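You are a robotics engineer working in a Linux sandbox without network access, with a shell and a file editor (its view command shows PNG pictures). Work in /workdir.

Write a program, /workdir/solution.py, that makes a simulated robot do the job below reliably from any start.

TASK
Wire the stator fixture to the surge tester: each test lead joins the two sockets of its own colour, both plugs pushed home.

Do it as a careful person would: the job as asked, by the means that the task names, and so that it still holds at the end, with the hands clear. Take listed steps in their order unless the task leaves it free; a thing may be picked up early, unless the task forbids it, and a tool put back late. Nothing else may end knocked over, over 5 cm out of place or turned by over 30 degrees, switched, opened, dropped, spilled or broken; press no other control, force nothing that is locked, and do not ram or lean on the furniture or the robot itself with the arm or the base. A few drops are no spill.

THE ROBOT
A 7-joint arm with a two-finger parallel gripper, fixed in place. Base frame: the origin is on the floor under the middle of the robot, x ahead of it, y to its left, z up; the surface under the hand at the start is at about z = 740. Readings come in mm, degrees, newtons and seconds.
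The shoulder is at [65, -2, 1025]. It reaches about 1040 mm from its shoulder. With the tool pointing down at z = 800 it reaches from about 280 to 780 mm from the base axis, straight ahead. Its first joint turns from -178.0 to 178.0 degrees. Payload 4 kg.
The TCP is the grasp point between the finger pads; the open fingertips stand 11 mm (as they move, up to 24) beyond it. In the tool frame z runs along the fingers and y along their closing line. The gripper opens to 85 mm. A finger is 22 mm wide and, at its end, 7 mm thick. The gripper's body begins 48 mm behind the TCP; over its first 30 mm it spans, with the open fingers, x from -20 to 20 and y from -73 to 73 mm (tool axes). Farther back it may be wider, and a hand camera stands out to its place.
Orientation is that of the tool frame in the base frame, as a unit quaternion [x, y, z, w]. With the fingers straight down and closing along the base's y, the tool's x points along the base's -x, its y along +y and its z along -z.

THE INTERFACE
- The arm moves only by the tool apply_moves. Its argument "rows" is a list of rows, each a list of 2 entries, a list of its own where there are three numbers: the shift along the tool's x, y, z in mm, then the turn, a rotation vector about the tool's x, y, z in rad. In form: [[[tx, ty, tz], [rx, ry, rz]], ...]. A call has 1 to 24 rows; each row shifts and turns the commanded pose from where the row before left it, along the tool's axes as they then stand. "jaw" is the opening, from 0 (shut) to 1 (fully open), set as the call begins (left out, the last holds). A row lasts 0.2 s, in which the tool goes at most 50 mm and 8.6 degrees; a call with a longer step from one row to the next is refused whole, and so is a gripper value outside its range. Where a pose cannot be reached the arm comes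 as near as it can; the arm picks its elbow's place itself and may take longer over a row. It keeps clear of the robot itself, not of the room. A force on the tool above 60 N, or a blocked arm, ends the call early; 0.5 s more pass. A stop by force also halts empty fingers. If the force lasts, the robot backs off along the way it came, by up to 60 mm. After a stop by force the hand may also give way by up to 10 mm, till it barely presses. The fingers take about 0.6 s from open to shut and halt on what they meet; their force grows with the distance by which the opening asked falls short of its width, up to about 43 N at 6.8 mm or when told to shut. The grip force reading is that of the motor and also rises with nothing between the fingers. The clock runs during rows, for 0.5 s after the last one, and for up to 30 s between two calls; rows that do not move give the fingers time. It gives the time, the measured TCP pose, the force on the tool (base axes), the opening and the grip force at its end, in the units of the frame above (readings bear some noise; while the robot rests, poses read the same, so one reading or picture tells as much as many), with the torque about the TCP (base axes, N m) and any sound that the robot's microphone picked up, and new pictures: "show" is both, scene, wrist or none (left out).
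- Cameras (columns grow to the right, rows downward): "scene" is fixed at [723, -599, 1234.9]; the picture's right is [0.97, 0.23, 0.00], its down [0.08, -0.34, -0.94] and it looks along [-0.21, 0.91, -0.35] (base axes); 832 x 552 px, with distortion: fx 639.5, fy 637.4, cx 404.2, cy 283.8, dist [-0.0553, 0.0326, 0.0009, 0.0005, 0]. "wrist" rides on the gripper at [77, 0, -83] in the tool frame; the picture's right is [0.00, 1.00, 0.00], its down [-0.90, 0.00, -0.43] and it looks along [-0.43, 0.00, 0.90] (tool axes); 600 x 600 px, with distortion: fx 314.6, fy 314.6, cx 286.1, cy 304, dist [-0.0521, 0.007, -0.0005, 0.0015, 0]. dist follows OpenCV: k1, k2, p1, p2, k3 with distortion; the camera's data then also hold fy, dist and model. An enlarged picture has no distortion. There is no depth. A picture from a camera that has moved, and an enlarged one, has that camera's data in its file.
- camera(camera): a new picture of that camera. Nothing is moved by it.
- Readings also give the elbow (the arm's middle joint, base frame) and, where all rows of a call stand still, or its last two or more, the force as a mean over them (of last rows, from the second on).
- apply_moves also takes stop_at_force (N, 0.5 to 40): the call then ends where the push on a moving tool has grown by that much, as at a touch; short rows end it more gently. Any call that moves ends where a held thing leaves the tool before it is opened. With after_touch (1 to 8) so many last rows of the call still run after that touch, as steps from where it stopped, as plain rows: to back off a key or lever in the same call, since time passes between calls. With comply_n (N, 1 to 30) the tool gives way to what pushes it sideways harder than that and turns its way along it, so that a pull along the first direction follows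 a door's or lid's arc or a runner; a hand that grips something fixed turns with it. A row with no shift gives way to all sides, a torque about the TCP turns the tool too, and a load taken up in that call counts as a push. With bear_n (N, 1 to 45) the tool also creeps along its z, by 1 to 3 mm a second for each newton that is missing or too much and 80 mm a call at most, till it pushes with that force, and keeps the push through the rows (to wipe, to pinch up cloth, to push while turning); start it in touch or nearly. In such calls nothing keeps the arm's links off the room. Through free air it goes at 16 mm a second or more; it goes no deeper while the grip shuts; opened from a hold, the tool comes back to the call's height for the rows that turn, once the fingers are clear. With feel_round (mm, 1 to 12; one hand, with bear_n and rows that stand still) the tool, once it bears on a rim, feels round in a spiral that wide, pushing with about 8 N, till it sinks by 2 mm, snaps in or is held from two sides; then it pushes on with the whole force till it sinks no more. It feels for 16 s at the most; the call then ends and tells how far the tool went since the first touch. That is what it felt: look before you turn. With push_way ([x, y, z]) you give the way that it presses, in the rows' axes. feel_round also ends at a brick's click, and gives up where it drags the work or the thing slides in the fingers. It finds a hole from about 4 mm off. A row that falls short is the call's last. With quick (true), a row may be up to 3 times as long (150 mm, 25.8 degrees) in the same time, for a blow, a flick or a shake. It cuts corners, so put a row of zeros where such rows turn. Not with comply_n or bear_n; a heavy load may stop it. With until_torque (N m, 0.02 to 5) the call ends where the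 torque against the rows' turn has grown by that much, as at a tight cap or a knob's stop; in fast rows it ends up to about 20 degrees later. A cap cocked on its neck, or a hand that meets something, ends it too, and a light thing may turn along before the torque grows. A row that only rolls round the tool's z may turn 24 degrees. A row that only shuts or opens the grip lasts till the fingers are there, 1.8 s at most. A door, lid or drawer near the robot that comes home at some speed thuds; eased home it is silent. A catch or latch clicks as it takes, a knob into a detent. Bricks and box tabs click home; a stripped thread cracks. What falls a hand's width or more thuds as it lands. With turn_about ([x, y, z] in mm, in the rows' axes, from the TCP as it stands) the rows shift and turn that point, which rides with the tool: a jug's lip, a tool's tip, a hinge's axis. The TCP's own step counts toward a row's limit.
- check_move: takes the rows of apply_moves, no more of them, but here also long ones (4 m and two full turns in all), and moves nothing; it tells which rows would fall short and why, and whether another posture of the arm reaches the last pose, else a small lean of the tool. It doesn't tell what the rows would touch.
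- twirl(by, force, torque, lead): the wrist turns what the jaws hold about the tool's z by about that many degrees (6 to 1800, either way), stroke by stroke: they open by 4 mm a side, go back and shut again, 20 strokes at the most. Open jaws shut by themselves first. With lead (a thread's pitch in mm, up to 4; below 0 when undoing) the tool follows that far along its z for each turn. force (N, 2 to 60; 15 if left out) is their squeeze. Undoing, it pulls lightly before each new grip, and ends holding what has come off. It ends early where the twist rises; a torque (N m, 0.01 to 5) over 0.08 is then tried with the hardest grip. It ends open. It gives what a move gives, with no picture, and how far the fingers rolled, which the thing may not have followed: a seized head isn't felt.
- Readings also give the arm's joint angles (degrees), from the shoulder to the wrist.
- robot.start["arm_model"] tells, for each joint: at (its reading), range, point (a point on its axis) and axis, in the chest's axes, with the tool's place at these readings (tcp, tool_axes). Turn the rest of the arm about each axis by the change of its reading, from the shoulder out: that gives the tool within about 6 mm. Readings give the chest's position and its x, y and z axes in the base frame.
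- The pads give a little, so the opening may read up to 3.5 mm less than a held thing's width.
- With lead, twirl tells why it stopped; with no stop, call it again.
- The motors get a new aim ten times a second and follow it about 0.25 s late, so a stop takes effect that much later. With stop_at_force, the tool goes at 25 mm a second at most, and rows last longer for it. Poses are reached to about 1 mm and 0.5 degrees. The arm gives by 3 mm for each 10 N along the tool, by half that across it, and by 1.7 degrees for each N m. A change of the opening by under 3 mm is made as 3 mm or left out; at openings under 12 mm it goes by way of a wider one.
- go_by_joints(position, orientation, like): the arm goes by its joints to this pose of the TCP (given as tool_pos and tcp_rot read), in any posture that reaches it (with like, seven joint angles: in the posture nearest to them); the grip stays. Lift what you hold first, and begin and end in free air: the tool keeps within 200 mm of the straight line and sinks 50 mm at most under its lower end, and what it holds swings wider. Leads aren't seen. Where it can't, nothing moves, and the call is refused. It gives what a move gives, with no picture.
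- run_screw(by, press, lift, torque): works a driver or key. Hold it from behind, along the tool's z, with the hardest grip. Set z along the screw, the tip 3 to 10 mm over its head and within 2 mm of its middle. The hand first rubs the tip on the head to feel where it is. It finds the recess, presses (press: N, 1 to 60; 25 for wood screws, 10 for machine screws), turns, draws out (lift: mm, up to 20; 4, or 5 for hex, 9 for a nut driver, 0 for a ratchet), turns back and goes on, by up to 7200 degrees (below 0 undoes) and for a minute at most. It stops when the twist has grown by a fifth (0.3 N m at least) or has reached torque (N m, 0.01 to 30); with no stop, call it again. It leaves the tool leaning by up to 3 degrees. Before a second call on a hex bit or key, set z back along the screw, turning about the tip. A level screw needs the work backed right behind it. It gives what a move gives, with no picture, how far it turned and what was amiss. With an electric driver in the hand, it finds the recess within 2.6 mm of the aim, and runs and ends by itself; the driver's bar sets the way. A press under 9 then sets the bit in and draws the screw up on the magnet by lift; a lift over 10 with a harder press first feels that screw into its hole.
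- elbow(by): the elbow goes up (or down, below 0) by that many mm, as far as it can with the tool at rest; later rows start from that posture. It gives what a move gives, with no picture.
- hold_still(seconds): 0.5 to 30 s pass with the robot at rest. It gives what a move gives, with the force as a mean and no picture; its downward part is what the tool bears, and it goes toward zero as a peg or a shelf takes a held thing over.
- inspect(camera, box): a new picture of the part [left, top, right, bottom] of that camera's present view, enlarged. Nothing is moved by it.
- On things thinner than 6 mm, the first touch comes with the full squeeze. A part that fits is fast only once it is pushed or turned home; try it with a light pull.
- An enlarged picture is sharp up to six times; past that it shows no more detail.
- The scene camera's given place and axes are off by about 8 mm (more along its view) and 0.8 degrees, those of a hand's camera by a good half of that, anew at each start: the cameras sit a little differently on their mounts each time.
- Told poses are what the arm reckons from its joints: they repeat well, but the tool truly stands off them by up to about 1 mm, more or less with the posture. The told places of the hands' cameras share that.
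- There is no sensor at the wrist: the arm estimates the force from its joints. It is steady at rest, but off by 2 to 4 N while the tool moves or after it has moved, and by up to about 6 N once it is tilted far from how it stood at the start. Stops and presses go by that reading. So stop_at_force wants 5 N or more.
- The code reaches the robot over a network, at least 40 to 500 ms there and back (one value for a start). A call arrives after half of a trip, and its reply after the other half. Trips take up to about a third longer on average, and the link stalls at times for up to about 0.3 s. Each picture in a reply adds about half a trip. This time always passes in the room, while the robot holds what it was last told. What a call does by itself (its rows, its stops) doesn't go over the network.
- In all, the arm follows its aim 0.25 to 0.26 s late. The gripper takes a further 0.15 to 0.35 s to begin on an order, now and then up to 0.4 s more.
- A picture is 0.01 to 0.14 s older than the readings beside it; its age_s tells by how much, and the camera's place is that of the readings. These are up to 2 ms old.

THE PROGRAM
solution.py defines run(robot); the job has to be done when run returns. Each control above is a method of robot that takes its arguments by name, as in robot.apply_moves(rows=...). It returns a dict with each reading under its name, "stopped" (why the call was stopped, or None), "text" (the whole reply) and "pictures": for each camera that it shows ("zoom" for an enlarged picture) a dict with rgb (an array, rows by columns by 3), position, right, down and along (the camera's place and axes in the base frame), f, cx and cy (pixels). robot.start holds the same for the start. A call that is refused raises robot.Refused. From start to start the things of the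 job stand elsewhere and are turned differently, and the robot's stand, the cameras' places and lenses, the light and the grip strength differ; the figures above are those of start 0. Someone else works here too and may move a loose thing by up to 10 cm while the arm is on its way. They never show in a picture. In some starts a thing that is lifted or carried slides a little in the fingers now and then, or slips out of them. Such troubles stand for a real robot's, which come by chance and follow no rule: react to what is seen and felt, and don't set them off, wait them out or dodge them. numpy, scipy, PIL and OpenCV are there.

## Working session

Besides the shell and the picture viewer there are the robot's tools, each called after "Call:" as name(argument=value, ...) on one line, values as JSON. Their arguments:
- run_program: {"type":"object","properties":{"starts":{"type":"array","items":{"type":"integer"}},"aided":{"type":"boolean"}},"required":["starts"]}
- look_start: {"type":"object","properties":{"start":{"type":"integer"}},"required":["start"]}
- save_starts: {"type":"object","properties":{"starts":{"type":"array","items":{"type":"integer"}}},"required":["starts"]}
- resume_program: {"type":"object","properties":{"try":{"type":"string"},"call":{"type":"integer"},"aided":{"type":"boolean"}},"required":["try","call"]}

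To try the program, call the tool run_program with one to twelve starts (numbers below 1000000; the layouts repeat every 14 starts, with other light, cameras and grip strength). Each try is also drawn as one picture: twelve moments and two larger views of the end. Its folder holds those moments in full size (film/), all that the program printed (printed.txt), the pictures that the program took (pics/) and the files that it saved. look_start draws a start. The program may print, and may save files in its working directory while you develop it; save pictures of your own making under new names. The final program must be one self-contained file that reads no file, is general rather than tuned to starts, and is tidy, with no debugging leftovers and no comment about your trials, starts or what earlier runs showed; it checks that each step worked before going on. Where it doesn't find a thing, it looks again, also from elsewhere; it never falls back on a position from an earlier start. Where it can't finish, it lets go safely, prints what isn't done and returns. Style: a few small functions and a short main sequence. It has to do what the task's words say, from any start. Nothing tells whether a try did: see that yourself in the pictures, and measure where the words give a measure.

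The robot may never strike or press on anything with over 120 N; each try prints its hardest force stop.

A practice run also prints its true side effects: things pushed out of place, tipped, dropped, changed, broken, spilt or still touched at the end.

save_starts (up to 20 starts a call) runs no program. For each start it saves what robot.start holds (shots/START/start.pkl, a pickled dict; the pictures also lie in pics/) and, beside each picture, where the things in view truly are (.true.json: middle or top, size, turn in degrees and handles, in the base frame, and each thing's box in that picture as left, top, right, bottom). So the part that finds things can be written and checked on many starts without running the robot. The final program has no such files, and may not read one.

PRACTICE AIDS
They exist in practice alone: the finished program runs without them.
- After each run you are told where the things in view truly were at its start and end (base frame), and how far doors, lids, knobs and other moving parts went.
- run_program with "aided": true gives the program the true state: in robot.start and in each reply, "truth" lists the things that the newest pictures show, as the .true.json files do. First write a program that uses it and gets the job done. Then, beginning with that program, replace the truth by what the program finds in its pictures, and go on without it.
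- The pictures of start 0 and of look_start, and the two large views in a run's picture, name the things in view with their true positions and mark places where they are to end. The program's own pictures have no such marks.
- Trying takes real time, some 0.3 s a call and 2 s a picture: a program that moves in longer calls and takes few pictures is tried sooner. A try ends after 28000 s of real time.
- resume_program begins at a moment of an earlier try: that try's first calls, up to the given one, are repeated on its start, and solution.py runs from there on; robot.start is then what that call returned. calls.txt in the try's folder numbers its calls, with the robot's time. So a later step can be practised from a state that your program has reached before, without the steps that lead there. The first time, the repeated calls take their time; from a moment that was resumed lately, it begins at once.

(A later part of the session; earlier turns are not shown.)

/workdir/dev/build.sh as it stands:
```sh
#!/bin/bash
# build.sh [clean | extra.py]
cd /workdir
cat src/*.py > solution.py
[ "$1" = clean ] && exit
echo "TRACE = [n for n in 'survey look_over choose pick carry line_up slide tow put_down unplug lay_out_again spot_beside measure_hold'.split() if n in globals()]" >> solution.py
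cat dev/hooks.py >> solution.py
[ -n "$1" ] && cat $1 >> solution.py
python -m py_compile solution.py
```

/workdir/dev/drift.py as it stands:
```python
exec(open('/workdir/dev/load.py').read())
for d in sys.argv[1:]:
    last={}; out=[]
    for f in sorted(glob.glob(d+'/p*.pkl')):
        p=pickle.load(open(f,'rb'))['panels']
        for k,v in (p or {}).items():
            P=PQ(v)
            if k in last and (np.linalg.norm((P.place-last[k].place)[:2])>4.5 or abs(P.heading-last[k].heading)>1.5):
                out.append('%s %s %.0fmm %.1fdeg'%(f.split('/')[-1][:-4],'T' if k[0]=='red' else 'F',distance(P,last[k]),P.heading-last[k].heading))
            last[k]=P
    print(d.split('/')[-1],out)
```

View /workdir/v/m.png

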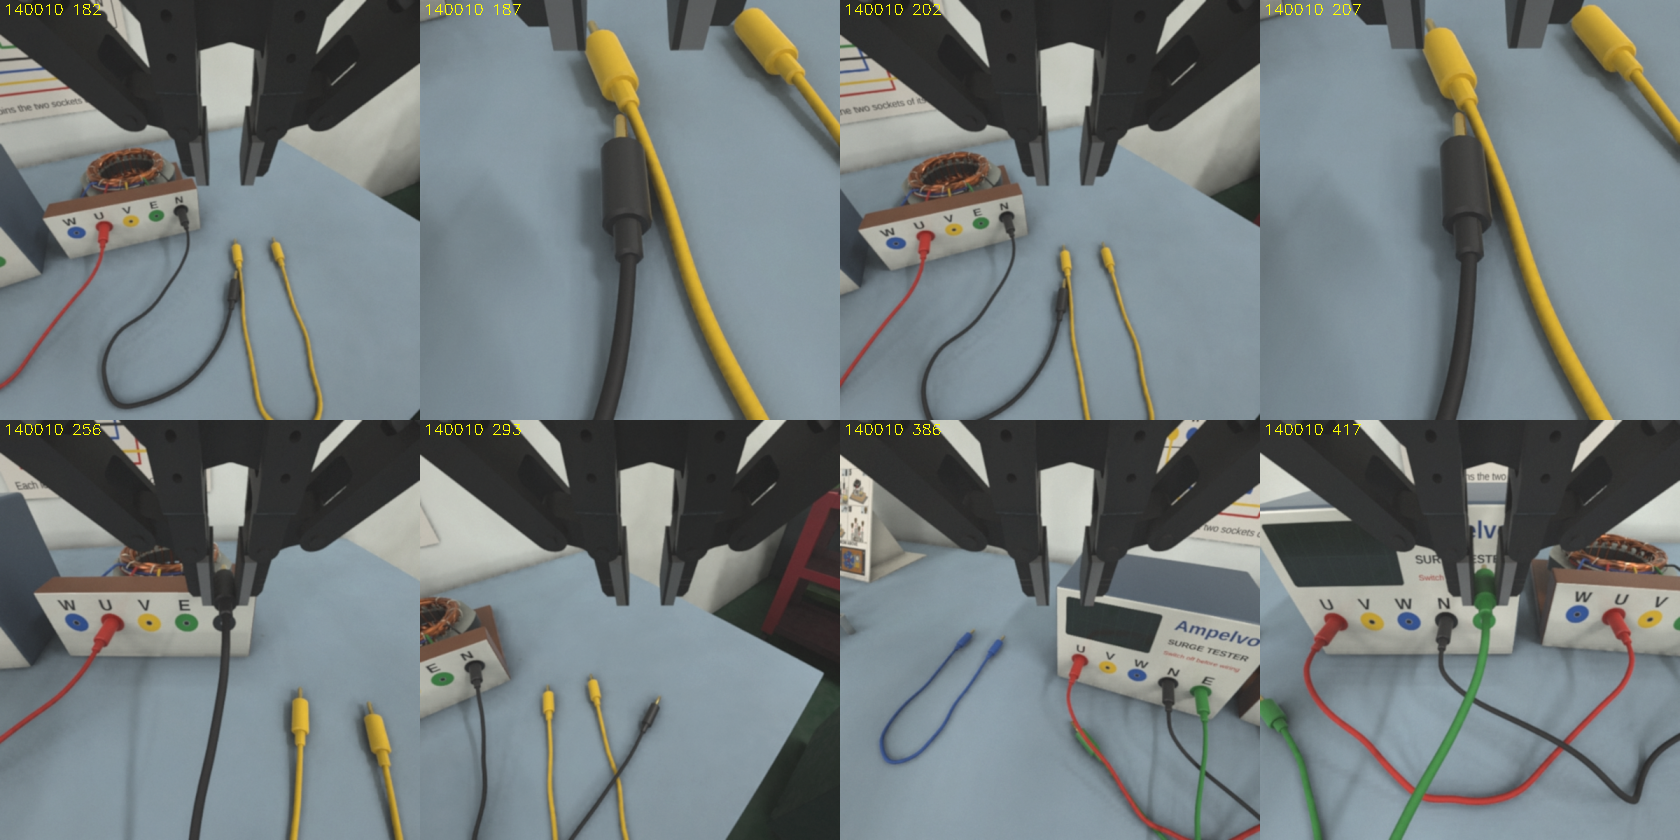

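```bash
cd /workdir && dev/build.sh && awk 'length>120' src/*.py | wc -l
```

```text
0
```

Call:
run_program(starts=[140003,140012,140013,140014,140017,140019,140020,140021,140023,140025], aided=false)

```text
start 140003: the program ran to its end; ended at 724 s after 466 calls; force stops 0; side effects: none; picture: runs/042_start140003/film.png
truly, at the start (base frame, mm): blue test lead middle [256.0, 378.0, 743.0]; blue test plug middle [310.0, 483.0, 746.0], turned -42.0 degrees; blue test plug middle [355.0, 442.0, 746.0], turned -42.0 degrees; green test lead middle [302.0, 260.0, 743.0]; green test plug middle [362.0, 362.0, 746.0], turned -45.0 degrees; green test plug middle [404.0, 319.0, 746.0], turned -45.0 degrees; red test lead middle [364.0, 190.0, 743.0]; red test plug middle [438.0, 282.0, 746.0], turned -53.0 degrees; red test plug middle [474.0, 234.0, 746.0], turned -53.0 degrees; black test lead middle [459.0, -22.0, 742.0]; black test plug middle [482.0, 94.0, 746.0], turned -26.0 degrees; black test plug middle [536.0, 68.0, 746.0], turned -26.0 degrees; yellow test lead middle [575.0, -80.0, 743.0]; yellow test plug middle [667.0, -5.0, 746.0], turned -65.0 degrees; yellow test plug middle [692.0, -59.0, 746.0], turned -65.0 degrees
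truly, at the end (base frame, mm): blue test lead middle [494.0, 250.0, 771.0]; blue test plug middle [626.0, 274.0, 788.0], turned -53.0 degrees; blue test plug middle [478.0, 361.0, 788.0], turned -44.0 degrees; green test lead middle [556.0, 194.0, 767.0]; green test plug middle [691.0, 188.0, 788.0], turned -53.0 degrees; green test plug middle [530.0, 310.0, 788.0], turned -45.0 degrees; red test lead middle [480.0, 268.0, 765.0]; red test plug middle [428.0, 412.0, 788.0], turned -44.0 degrees; red test plug middle [647.0, 245.0, 788.0], turned -53.0 degrees; black test lead middle [549.0, 187.0, 765.0]; black test plug middle [503.0, 335.0, 788.0], turned -44.0 degrees; black test plug middle [713.0, 160.0, 788.0], turned -53.0 degrees; yellow test lead middle [505.0, 244.0, 777.0]; yellow test plug middle [669.0, 217.0, 788.0], turned -53.0 degrees; yellow test plug middle [453.0, 386.0, 788.0], turned -44.0 degrees; stator fixture middle [766.0, 290.0, 781.0], turned -53.0 degrees
END done 10 sim 723.0 real 1362

start 140012: the program ran to its end; ended at 705 s after 467 calls; force stops 0; side effects: none; picture: runs/042_start140012/film.png
truly, at the start (base frame, mm): blue test lead middle [251.0, 542.0, 743.0]; blue test plug middle [354.0, 598.0, 746.0], turned -76.0 degrees; blue test plug middle [369.0, 540.0, 746.0], turned -76.0 degrees; green test lead middle [278.0, 251.0, 743.0]; green test plug middle [346.0, 348.0, 746.0], turned -50.0 degrees; green test plug middle [384.0, 302.0, 746.0], turned -50.0 degrees; red test lead middle [423.0, 157.0, 743.0]; red test plug middle [454.0, 271.0, 746.0], turned -30.0 degrees; red test plug middle [506.0, 241.0, 746.0], turned -30.0 degrees; black test lead middle [592.0, 15.0, 743.0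]; black test plug middle [665.0, 108.0, 746.0], turned -53.0 degrees; black test plug middle [701.0, 61.0, 746.0], turned -53.0 degrees; yellow test lead middle [596.0, -182.0, 741.0]; yellow test plug middle [651.0, -78.0, 746.0], turned -43.0 degrees; yellow test plug middle [695.0, -118.0, 746.0], turned -43.0 degrees
truly, at the end (base frame, mm): blue test lead middle [512.0, 218.0, 785.0]; blue test plug middle [641.0, 247.0, 788.0], turned -59.0 degrees; blue test plug middle [515.0, 326.0, 788.0], turned -44.0 degrees; green test lead middle [562.0, 157.0, 786.0]; green test plug middle [697.0, 155.0, 788.0], turned -60.0 degrees; green test plug middle [567.0, 276.0, 788.0], turned -44.0 degrees; red test lead middle [496.0, 234.0, 765.0]; red test plug middle [464.0, 376.0, 788.0], turned -44.0 degrees; red test plug middle [660.0, 217.0, 788.0], turned -59.0 degrees; black test lead middle [570.0, 162.0, 771.0]; black test plug middle [715.0, 124.0, 788.0], turned -60.0 degrees; black test plug middle [541.0, 301.0, 788.0], turned -44.0 degrees; yellow test lead middle [527.0, 200.0, 784.0]; yellow test plug middle [678.0, 186.0, 788.0], turned -59.0 degrees; yellow test plug middle [490.0, 351.0, 788.0], turned -44.0 degrees; surge tester middle [565.0, 377.0, 815.0], turned -44.0 degrees
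END done 10 sim 704.4 real 1441

start 140013: the program ran to its end; ended at 966 s after 586 calls; force stops 0; side effects: none; picture: runs/042_start140013/film.png
truly, at the start (base frame, mm): blue test lead middle [122.0, 511.0, 743.0]; blue test plug middle [193.0, 606.0, 746.0], turned -52.0 degrees; blue test plug middle [230.0, 558.0, 746.0], turned -52.0 degrees; green test lead middle [176.0, 385.0, 743.0]; green test plug middle [239.0, 485.0, 746.0], turned -47.0 degrees; green test plug middle [280.0, 441.0, 746.0], turned -47.0 degrees; red test lead middle [235.0, 251.0, 743.0]; red test plug middle [304.0, 352.0, 746.0], turned -48.0 degrees; red test plug middle [340.0, 298.0, 746.0], turned -49.0 degrees; black test lead middle [367.0, 223.0, 743.0]; black test plug middle [428.0, 326.0, 746.0], turned -40.0 degrees; black test plug middle [467.0, 284.0, 746.0], turned -46.0 degrees; yellow test lead middle [624.0, 172.0, 743.0]; yellow test plug middle [730.0, 224.0, 746.0], turned -78.0 degrees; yellow test plug middle [742.0, 165.0, 746.0], turned -78.0 degrees; surge tester middle [423.0, 518.0, 815.0], turned -45.0 degrees
truly, at the end (base frame, mm): blue test lead middle [400.0, 360.0, 777.0]; blue test plug middle [533.0, 393.0, 788.0], turned -48.0 degrees; blue test plug middle [373.0, 468.0, 788.0], turned -45.0 degrees; green test lead middle [471.0, 311.0, 771.0]; green test plug middle [423.0, 416.0, 788.0], turned -44.0 degrees; green test plug middle [605.0, 314.0, 788.0], turned 131.0 degrees; red test lead middle [387.0, 379.0, 770.0]; red test plug middle [322.0, 518.0, 788.0], turned -44.0 degrees; red test plug middle [557.0, 367.0, 788.0], turned -48.0 degrees; black test lead middle [460.0, 303.0, 764.0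]; black test plug middle [398.0, 442.0, 788.0], turned -45.0 degrees; black test plug middle [629.0, 286.0, 788.0], turned -48.0 degrees; yellow test lead middle [413.0, 358.0, 779.0]; yellow test plug middle [581.0, 340.0, 788.0], turned -48.0 degrees; yellow test plug middle [347.0, 493.0, 788.0], turned -45.0 degrees; stator fixture middle [671.0, 421.0, 781.0], turned -48.0 degrees
Trying again: the plug does not lie as it was seen.
Trying again: the plug does not lie as it was seen.
END done 10 sim 965.0 real 1955

start 140014: the program ran to its end; ended at 886 s after 520 calls; force stops 0; side effects: none; picture: runs/042_start140014/film.png
truly, at the start (base frame, mm): blue test lead middle [242.0, 443.0, 744.0]; blue test plug middle [260.0, 560.0, 746.0], turned -23.0 degrees; blue test plug middle [315.0, 536.0, 746.0], turned -23.0 degrees; green test lead middle [259.0, 373.0, 744.0]; green test plug middle [354.0, 443.0, 747.0], turned -68.0 degrees; green test plug middle [376.0, 388.0, 746.0], turned -68.0 degrees; red test lead middle [381.0, 233.0, 743.0]; red test plug middle [421.0, 344.0, 746.0], turned -34.0 degrees; red test plug middle [470.0, 310.0, 746.0], turned -34.0 degrees; black test lead middle [530.0, 119.0, 743.0]; black test plug middle [598.0, 215.0, 746.0], turned -50.0 degrees; black test plug middle [637.0, 169.0, 746.0], turned -50.0 degrees; yellow test lead middle [736.0, 99.0, 743.0]; yellow test plug middle [845.0, 145.0, 746.0], turned -82.0 degrees; yellow test plug middle [853.0, 86.0, 746.0], turned -82.0 degrees
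truly, at the end (base frame, mm): blue test lead middle [511.0, 317.0, 771.0]; blue test plug middle [624.0, 331.0, 788.0], turned 138.0 degrees; blue test plug middle [481.0, 432.0, 788.0], turned 137.0 degrees; green test lead middle [569.0, 261.0, 769.0]; green test plug middle [705.0, 259.0, 788.0], turned -42.0 degrees; green test plug middle [533.0, 382.0, 788.0], turned -43.0 degrees; red test lead middle [489.0, 335.0, 764.0]; red test plug middle [429.0, 482.0, 788.0], turned -43.0 degrees; red test plug middle [651.0, 307.0, 788.0], turned -42.0 degrees; black test lead middle [569.0, 261.0, 764.0]; black test plug middle [507.0, 407.0, 788.0], turned -43.0 degrees; black test plug middle [732.0, 236.0, 788.0], turned -42.0 degrees; yellow test lead middle [518.0, 314.0, 776.0]; yellow test plug middle [678.0, 283.0, 788.0], turned -42.0 degrees; yellow test plug middle [455.0, 457.0, 788.0], turned -44.0 degrees; stator fixture middle [758.0, 374.0, 781.0], turned -41.0 degrees
END done 10 sim 885.2 real 1813

start 140017: the program ran to its end; ended at 763 s after 467 calls; force stops 0; side effects: none; picture: runs/042_start140017/film.png
truly, at the start (base frame, mm): blue test lead middle [256.0, 378.0, 743.0]; blue test plug middle [310.0, 483.0, 746.0], turned -42.0 degrees; blue test plug middle [355.0, 442.0, 746.0], turned -42.0 degrees; green test lead middle [302.0, 260.0, 743.0]; green test plug middle [362.0, 362.0, 746.0], turned -45.0 degrees; green test plug middle [404.0, 319.0, 746.0], turned -45.0 degrees; red test lead middle [364.0, 190.0, 743.0]; red test plug middle [438.0, 282.0, 746.0], turned -53.0 degrees; red test plug middle [474.0, 234.0, 746.0], turned -53.0 degrees; black test lead middle [459.0, -22.0, 742.0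]; black test plug middle [482.0, 94.0, 746.0], turned -26.0 degrees; black test plug middle [536.0, 68.0, 746.0], turned -26.0 degrees; yellow test lead middle [575.0, -80.0, 743.0]; yellow test plug middle [667.0, -5.0, 746.0], turned -65.0 degrees; yellow test plug middle [692.0, -59.0, 746.0], turned -65.0 degrees
truly, at the end (base frame, mm): blue test lead middle [495.0, 250.0, 770.0]; blue test plug middle [625.0, 274.0, 788.0], turned -53.0 degrees; blue test plug middle [482.0, 361.0, 788.0], turned -43.0 degrees; green test lead middle [557.0, 193.0, 768.0]; green test plug middle [691.0, 188.0, 788.0], turned -53.0 degrees; green test plug middle [533.0, 311.0, 788.0], turned -43.0 degrees; red test lead middle [481.0, 267.0, 765.0]; red test plug middle [430.0, 411.0, 788.0], turned -43.0 degrees; red test plug middle [648.0, 246.0, 788.0], turned -53.0 degrees; black test lead middle [549.0, 186.0, 765.0]; black test plug middle [507.0, 336.0, 788.0], turned -43.0 degrees; black test plug middle [712.0, 160.0, 788.0], turned -53.0 degrees; yellow test lead middle [507.0, 244.0, 778.0]; yellow test plug middle [669.0, 217.0, 788.0], turned -53.0 degrees; yellow test plug middle [456.0, 386.0, 788.0], turned -43.0 degrees; stator fixture middle [766.0, 290.0, 781.0], turned -53.0 degrees
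END done 10 sim 761.6 real 1407

start 140019: the program ran to its end; ended at 734 s after 493 calls; force stops 0; side effects: none; picture: runs/042_start140019/film.png
truly, at the start (base frame, mm): blue test lead middle [405.0, 59.0, 743.0]; blue test plug middle [485.0, 147.0, 746.0], turned -57.0 degrees; blue test plug middle [517.0, 96.0, 746.0], turned -57.0 degrees; green test lead middle [342.0, -92.0, 743.0]; green test plug middle [435.0, -19.0, 746.0], turned -66.0 degrees; green test plug middle [459.0, -74.0, 746.0], turned -66.0 degrees; red test lead middle [328.0, -187.0, 743.0]; red test plug middle [430.0, -127.0, 746.0], turned -74.0 degrees; red test plug middle [446.0, -185.0, 746.0], turned -74.0 degrees; black test lead middle [253.0, -285.0, 742.0]; black test plug middle [370.0, -270.0, 746.0], turned -97.0 degrees; black test plug middle [363.0, -329.0, 746.0], turned -97.0 degrees; yellow test lead middle [422.0, -563.0, 743.0]; yellow test plug middle [540.0, -567.0, 746.0], turned -107.0 degrees; yellow test plug middle [523.0, -624.0, 746.0], turned -107.0 degrees; surge tester middle [615.0, -133.0, 815.0], turned -90.0 degrees
truly, at the end (base frame, mm): blue test lead middle [438.0, -210.0, 772.0]; blue test plug middle [510.0, -303.0, 788.0], turned -88.0 degrees; blue test plug middle [545.0, -134.0, 788.0], turned -89.0 degrees; green test lead middle [446.0, -303.0, 777.0]; green test plug middle [515.0, -411.0, 788.0], turned -88.0 degrees; green test plug middle [546.0, -206.0, 788.0], turned -89.0 degrees; red test lead middle [449.0, -198.0, 763.0]; red test plug middle [512.0, -339.0, 788.0], turned -88.0 degrees; black test lead middle [449.0, -306.0, 767.0]; black test plug middle [545.0, -170.0, 788.0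], turned -89.0 degrees; black test plug middle [516.0, -447.0, 788.0], turned -88.0 degrees; yellow test lead middle [454.0, -235.0, 777.0]; yellow test plug middle [514.0, -375.0, 788.0], turned -87.0 degrees; stator fixture middle [635.0, -369.0, 781.0], turned -87.0 degrees; surge tester middle [616.0, -133.0, 815.0], turned -89.0 degrees
END done 10 sim 733.3 real 1416

start 140020: the program ran to its end; ended at 825 s after 564 calls; force stops 0; side effects: none; picture: runs/042_start140020/film.png
truly, at the start (base frame, mm): blue test lead middle [161.0, 407.0, 741.0]; blue test plug middle [208.0, 514.0, 746.0], turned -39.0 degrees; blue test plug middle [256.0, 478.0, 747.0], turned -40.0 degrees; green test lead middle [244.0, 468.0, 751.0]; green test plug middle [316.0, 563.0, 746.0], turned -73.0 degrees; green test plug middle [334.0, 506.0, 746.0], turned -73.0 degrees; red test lead middle [325.0, 384.0, 743.0]; red test plug middle [388.0, 483.0, 746.0], turned -47.0 degrees; red test plug middle [429.0, 439.0, 746.0], turned -47.0 degrees; black test lead middle [416.0, 218.0, 743.0]; black test plug middle [452.0, 331.0, 746.0], turned -32.0 degrees; black test plug middle [503.0, 299.0, 746.0], turned -32.0 degrees; yellow test lead middle [583.0, 19.0, 743.0]; yellow test plug middle [605.0, 136.0, 746.0], turned -25.0 degrees; yellow test plug middle [659.0, 110.0, 746.0], turned -25.0 degrees
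truly, at the end (base frame, mm): blue test lead middle [444.0, 413.0, 779.0]; blue test plug middle [444.0, 538.0, 788.0], turned -45.0 degrees; blue test plug middle [540.0, 401.0, 788.0], turned -47.0 degrees; green test lead middle [496.0, 356.0, 779.0]; green test plug middle [615.0, 323.0, 788.0], turned -47.0 degrees; green test plug middle [495.0, 487.0, 788.0], turned -44.0 degrees; red test lead middle [419.0, 426.0, 763.0]; red test plug middle [392.0, 588.0, 788.0], turned -44.0 degrees; red test plug middle [565.0, 375.0, 788.0], turned -47.0 degrees; black test lead middle [492.0, 349.0, 765.0]; black test plug middle [470.0, 513.0, 788.0], turned -44.0 degrees; black test plug middle [639.0, 297.0, 788.0], turned -47.0 degrees; yellow test lead middle [446.0, 403.0, 774.0]; yellow test plug middle [590.0, 349.0, 788.0], turned -47.0 degrees; yellow test plug middle [418.0, 564.0, 788.0], turned -44.0 degrees; surge tester middle [494.0, 589.0, 815.0], turned -45.0 degrees
Trying again: the plug does not lie as it was seen.
Trying again: the plug does not lie as it was seen.
END done 10 sim 824.2 real 1709

start 140021: the program ran to its end; ended at 649 s after 471 calls; force stops 0; side effects: none; picture: runs/042_start140021/film.png
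truly, at the start (base frame, mm): blue test lead middle [286.0, 517.0, 743.0]; blue test plug middle [329.0, 627.0, 746.0], turned -36.0 degrees; blue test plug middle [377.0, 592.0, 746.0], turned -36.0 degrees; green test lead middle [282.0, 386.0, 743.0]; green test plug middle [339.0, 490.0, 746.0], turned -44.0 degrees; green test plug middle [383.0, 448.0, 746.0], turned -44.0 degrees; red test lead middle [422.0, 218.0, 743.0]; red test plug middle [470.0, 325.0, 746.0], turned -39.0 degrees; red test plug middle [517.0, 288.0, 746.0], turned -39.0 degrees; black test lead middle [521.0, 41.0, 743.0]; black test plug middle [595.0, 133.0, 746.0], turned -53.0 degrees; black test plug middle [631.0, 85.0, 746.0], turned -53.0 degrees; yellow test lead middle [646.0, -12.0, 743.0]; yellow test plug middle [730.0, 71.0, 746.0], turned -60.0 degrees; yellow test plug middle [760.0, 19.0, 746.0], turned -60.0 degrees
truly, at the end (base frame, mm): blue test lead middle [504.0, 272.0, 777.0]; blue test plug middle [631.0, 267.0, 788.0], turned -54.0 degrees; blue test plug middle [514.0, 396.0, 788.0], turned -45.0 degrees; green test lead middle [565.0, 211.0, 772.0]; green test plug middle [695.0, 180.0, 788.0], turned -54.0 degrees; green test plug middle [565.0, 346.0, 788.0], turned -44.0 degrees; red test lead middle [497.0, 289.0, 764.0]; red test plug middle [463.0, 447.0, 788.0], turned -44.0 degrees; red test plug middle [652.0, 238.0, 788.0], turned -54.0 degrees; black test lead middle [564.0, 208.0, 765.0]; black test plug middle [539.0, 371.0, 788.0], turned -44.0 degrees; black test plug middle [716.0, 151.0, 788.0], turned -55.0 degrees; yellow test lead middle [525.0, 266.0, 777.0]; yellow test plug middle [674.0, 209.0, 788.0], turned -54.0 degrees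; yellow test plug middle [489.0, 422.0, 788.0], turned -44.0 degrees; stator fixture middle [772.0, 280.0, 781.0], turned -54.0 degrees
Trying again: the move was cut short.
END done 10 sim 648.5 real 1275

start 140023: the program ran to its end; ended at 1224 s after 753 calls; force stops 0; side effects: none; picture: runs/042_start140023/film.png
truly, at the start (base frame, mm): blue test lead middle [387.0, 186.0, 743.0]; blue test plug middle [501.0, 216.0, 746.0], turned -90.0 degrees; blue test plug middle [501.0, 156.0, 746.0], turned -90.0 degrees; green test lead middle [373.0, -34.0, 743.0]; green test plug middle [470.0, 32.0, 746.0], turned -70.0 degrees; green test plug middle [490.0, -24.0, 746.0], turned -70.0 degrees; red test lead middle [328.0, -58.0, 744.0]; red test plug middle [444.0, -73.0, 747.0], turned -112.0 degrees; red test plug middle [420.0, -135.0, 746.0], turned -115.0 degrees; black test lead middle [368.0, -353.0, 743.0]; black test plug middle [487.0, -357.0, 746.0], turned -106.0 degrees; black test plug middle [470.0, -414.0, 746.0], turned -107.0 degrees; yellow test lead middle [356.0, -463.0, 743.0]; yellow test plug middle [471.0, -489.0, 746.0], turned -118.0 degrees; yellow test plug middle [444.0, -542.0, 746.0], turned -118.0 degrees
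truly, at the end (base frame, mm): blue test lead middle [471.0, -173.0, 777.0]; blue test plug middle [577.0, -257.0, 788.0], turned -100.0 degrees; blue test plug middle [544.0, -83.0, 788.0], turned -90.0 degrees; green test lead middle [476.0, -259.0, 772.0]; green test plug middle [544.0, -155.0, 788.0], turned -89.0 degrees; green test plug middle [560.0, -364.0, 788.0], turned 80.0 degrees; red test lead middle [476.0, -152.0, 767.0]; red test plug middle [544.0, -11.0, 788.0], turned -89.0 degrees; red test plug middle [572.0, -293.0, 788.0], turned -100.0 degrees; black test lead middle [466.0, -257.0, 765.0]; black test plug middle [544.0, -119.0, 788.0], turned -89.0 degrees; black test plug middle [554.0, -399.0, 788.0], turned -100.0 degrees; yellow test lead middle [478.0, -188.0, 777.0]; yellow test plug middle [566.0, -328.0, 788.0], turned -100.0 degrees; yellow test plug middle [544.0, -47.0, 788.0], turned -89.0 degrees; stator fixture middle [685.0, -348.0, 781.0], turned -99.0 degrees
Trying again: the move was cut short.
END done 10 sim 1223.6 real 2479

start 140025: the program ran to its end; ended at 777 s after 488 calls; force stops 0; side effects: none; picture: runs/042_start140025/film.png
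truly, at the start (base frame, mm): blue test lead middle [421.0, 35.0, 743.0]; blue test plug middle [532.0, 74.0, 746.0], turned -86.0 degrees; blue test plug middle [537.0, 14.0, 746.0], turned -86.0 degrees; green test lead middle [330.0, -27.0, 743.0]; green test plug middle [447.0, -40.0, 746.0], turned -111.0 degrees; green test plug middle [426.0, -96.0, 746.0], turned -111.0 degrees; red test lead middle [391.0, -250.0, 743.0]; red test plug middle [487.0, -180.0, 746.0], turned -69.0 degrees; red test plug middle [509.0, -236.0, 746.0], turned -69.0 degrees; black test lead middle [325.0, -343.0, 743.0]; black test plug middle [429.0, -287.0, 746.0], turned -77.0 degrees; black test plug middle [443.0, -345.0, 746.0], turned -77.0 degrees; yellow test lead middle [236.0, -501.0, 740.0]; yellow test plug middle [352.0, -478.0, 746.0], turned -93.0 degrees; yellow test plug middle [349.0, -537.0, 746.0], turned -93.0 degrees; four-legged end shield middle [490.0, 400.0, 765.0], turned -100.0 degrees
truly, at the end (base frame, mm): blue test lead middle [491.0, -223.0, 772.0]; blue test plug middle [608.0, -297.0, 788.0], turned -110.0 degrees; blue test plug middle [544.0, -133.0, 788.0], turned -90.0 degrees; green test lead middle [478.0, -301.0, 765.0]; green test plug middle [573.0, -399.0, 788.0], turned -110.0 degrees; green test plug middle [544.0, -205.0, 788.0], turned -89.0 degrees; red test lead middle [486.0, -197.0, 764.0]; red test plug middle [543.0, -61.0, 788.0], turned -90.0 degrees; red test plug middle [597.0, -332.0, 788.0], turned -110.0 degrees; black test lead middle [463.0, -297.0, 765.0]; black test plug middle [543.0, -169.0, 788.0], turned -90.0 degrees; black test plug middle [561.0, -433.0, 788.0], turned -110.0 degrees; yellow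 test lead middle [481.0, -229.0, 778.0]; yellow test plug middle [585.0, -366.0, 788.0], turned -110.0 degrees; yellow test plug middle [544.0, -97.0, 788.0], turned -90.0 degrees; surge tester middle [615.0, -133.0, 815.0], turned -90.0 degrees
Trying again: the move was cut short.
END done 10 sim 776.6 real 1527
```

```bash
cd /workdir; python dev/drift.py runs/042_start*; for d in runs/042_start*; do echo "== $d J:$(grep -c '  go_by_joints' $d/log.txt) refused:$(grep -c REFUSED $d/log.txt) lay:$(grep -c ' lay_out_again ' $d/log.txt) tow:$(grep -c ' tow ' $d/log.txt) snaps:$(grep -c 'HEARD.*snap' $d/log.txt)"; grep "STOP\|SETBACK\|thud" $d/log.txt | cut -c1-210; done; echo; for d in runs/035_start*; do echo -n "$(grep -c '  go_by_joints' $d/log.txt) "; done; echo; for d in runs/035_start*; do grep "STOP" $d/log.txt | cut -c1-150; done
```

```text
042_start140003 []
042_start140012 ['p006_hover T 5mm 0.3deg']
042_start140013 []
042_start140014 []
042_start140017 ['p006_hover F 5mm -0.3deg']
042_start140019 []
042_start140020 []
042_start140021 []
042_start140023 []
042_start140025 []
== runs/042_start140003 J:6 refused:0 lay:0 tow:0 snaps:10
== runs/042_start140012 J:4 refused:0 lay:0 tow:0 snaps:10
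== runs/042_start140013 J:3 refused:0 lay:1 tow:0 snaps:11
 391.9 c240 pick SETBACK the plug does not lie as it was seen <302.6 437.8 822.0|179.8 25.1 -68.3> [9.60 56.90 -63.80 107.30 -127.10 -34.60 16.80] 18.40
 423.4 c260 pick SETBACK the plug does not lie as it was seen <301.3 438.5 822.1|179.9 25.1 -68.5> [8.30 60.10 -68.40 107.50 -120.80 -38.30 11.40] 18.40
== runs/042_start140014 J:4 refused:0 lay:1 tow:0 snaps:11
== runs/042_start140017 J:7 refused:0 lay:0 tow:0 snaps:10
== runs/042_start140019 J:3 refused:0 lay:0 tow:0 snaps:10
== runs/042_start140020 J:2 refused:0 lay:1 tow:0 snaps:11
 472.4 c329 pick SETBACK the plug does not lie as it was seen <467.6 307.0 821.6|180.0 25.0 -79.3> [-12.30 58.10 -61.40 99.80 -140.20 -40.20 42.30] 17.60
 497.3 c349 pick SETBACK the plug does not lie as it was seen <467.2 307.2 821.8|-179.9 25.1 -81.6> [-12.40 57.50 -61.00 101.10 -139.30 -38.40 39.00] 17.60
== runs/042_start140021 J:1 refused:0 lay:0 tow:0 snaps:10
 501.8 c366   STOP apply_moves stopped in row 1: the held thing left the tool; the commanded pose is now the measured one [-1.00 -1.70 -1.80] [369.80 584.00 794.10]
 503.4 c366 carry SETBACK the move was cut short <369.8 584.0 794.1|179.7 24.9 -126.1> [101.60 80.40 88.60 89.60 -98.00 70.60 -134.90] 0.00
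== runs/042_start140023 J:6 refused:0 lay:4 tow:0 snaps:14
 176.3 c123   STOP apply_moves stopped in row 2: the held thing left the tool; the commanded pose is now the measured one [1.70 -1.50 2.00] [475.30 -354.40 834.10]
 179.4 c123 carry SETBACK the move was cut short <475.3 -354.4 834.1|-179.8 25.2 163.7> [-62.80 37.70 -22.10 108.00 3.30 14.30 -151.80] 0.00
== runs/042_start140025 J:6 refused:0 lay:0 tow:0 snaps:10
  87.0 c37   STOP apply_moves stopped in row 1: the held thing left the tool; the commanded pose is now the measured one [-0.80 1.20 0.70] [497.50 -239.10 801.30]
  89.0 c37 carry SETBACK the move was cut short <497.5 -239.1 801.3|179.9 24.7 -158.9> [-44.20 39.10 -2.80 110.00 -47.90 27.80 -74.40] 0.00

2 1 1 2 1 2 1 2 1 1 2 1 
 427.0 c305   STOP apply_moves stopped in row 6: the force on the tool changed by as much as was asked; the commanded pose now lies on the row's line,
 339.6 c255   STOP apply_moves stopped in row 5: the held thing left the tool; the commanded pose is now the measured one [0.70 1.00 -0.60] [348.70 51
 546.7 c408   STOP apply_moves stopped in row 7: the force on the tool changed by as much as was asked; the commanded pose now lies on the row's line,
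```

```bash
cd /workdir && python - <<'EOF'
import re,glob,numpy as np
lim=np.array([175,126,175,145,175,117,175])
for run in ('032','035','042'):
    rooms=[]
    for d in sorted(glob.glob(f'runs/{run}_start*')):
        try: lines=open(d+'/log.txt').read().splitlines()
        except Exception: continue
        last=None
        for l in lines:
            m=re.search(r' (travel|pick|line_up) .* J \[(.*)\]',l)
            if m:
                last=np.array(eval('['+m[2]+']'))
                if m[1]=='travel': rooms.append(((lim-abs(last)).min(), last[1], d[-6:]))
            m=re.search(r'  go_by_joints \[(.*?)\]',l)
            if m and run=='042' and d[-2:] in('17','25'): print(d[-6:], last, '->', np.array(eval('['+m[1]+']')).astype(int))
    if rooms:
        r=np.array([x[:2] for x in rooms]); print(run,len(r),'room<3:',(r[:,0]<3).sum(),'room<8:',(r[:,0]<8).sum(),'max joint2',np.sort(r[:,1])[-5:])
EOF
```

```text
032 421 room<3: 12 room<8: 16 max joint2 [66 67 67 68 72]
035 409 room<3: 11 room<8: 14 max joint2 [70 73 74 82 83]
140017 [126 -25  78 114  42  54 140] -> [ -12   28 -100  115   49   54  132]
140017 [ -8  35 -85 120  64  48 120] -> [  -7   10  -48  109  -15   48 -123]
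140017 [   3   46  -12   92   -8   21 -146] -> [-13  10 -48 109  36  56 101]
140017 [ -8  14 -45 120  46  47  88] -> [ -38   14  -35  103  -18   58 -101]
140017 [   2   47   -8   90  -19   23 -132] -> [-13  10 -48 109  36  56 101]
140017 [ -8  14 -45 120  46  47  87] -> [ 12  28  19  80 -26  91 -41]
140017 [  38   63   98   94  -83   82 -125] -> [ 64  56 115 111 122 -74  20]
140025 [ -78   -5 -129  110    7   44  154] -> [   7    8   68  114  -30   46 -128]
140025 [  36    9   40  118  -20   44 -138] -> [ 25  10  48 109  15  48 122]
140025 [ 23  11  44 122  21  36 114] -> [  -4    8   68  114  -30   46 -128]
140025 [-47  44  -7 110 -51  23 -70] -> [ 38  10  48 109  15  48 122]
140025 [ 36  11  44 121  20  36 115] -> [  16    8   68  114  -30   46 -128]
140025 [ -25   32   55   99  -46   43 -141] -> [ 16  29  99 115 139 -50  26]
042 333 room<3: 0 room<8: 1 max joint2 [66 66 67 67 68]
```

```bash
cd /workdir && dev/build.sh clean && python -m py_compile solution.py && cp solution.py dev/solution_043_final.py && diff dev/solution_036_final.py solution.py; tail -12 solution.py
```

```text
471,472c471
<         now = self.posture()
<         if now[0] != flip or SWINGS[now[1]] * SWINGS[swing] < 0 or not self.can_follow(goals[0]):
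---
>         if not self.can_follow(goals[0], flip, swing):
479,482c478,486
<     def can_follow(self, *goals):
<         rows = [[(a.inv() * b).place.tolist(), (a.inv() * b).turn.as_rotvec().tolist()]
<                 for a, b in zip((self.tool,) + goals, goals)]
<         return not self.robot.check_move(rows=rows).get('would fall short')
---
>     def can_follow(self, goal, flip, swing):
>         """Whether a straight move leads to this posture at the goal, with no joint having to pass its end."""
>         now, change = self.posture(), self.tool.inv() * goal
>         joints = [self.postures(tool)[0][flip, swing] for tool in along((self.tool, goal), 10)]
>         jump = np.abs(np.diff([self.reply['joint angles']] + joints, axis=0)).max()
>         if now[0] != flip or SWINGS[now[1]] * SWINGS[swing] < 0 or jump > 180:
>             return False
>         row = [change.place.tolist(), change.turn.as_rotvec().tolist()]
>         return not self.robot.check_move(rows=[row]).get('would fall short')


def run(robot):
    arm = Arm(robot)
    bench = survey(arm)
    if bench is None:
        print('Nothing is wired: the two socket panels were not found.')
        return
    wire(arm, bench)
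    for colour in COLOURS:
        if bench.open_panels(colour) or any(colour in outs for outs in bench.proud.values()):
            print(f'Not done: the {colour} lead is not pushed home at both ends.')
```

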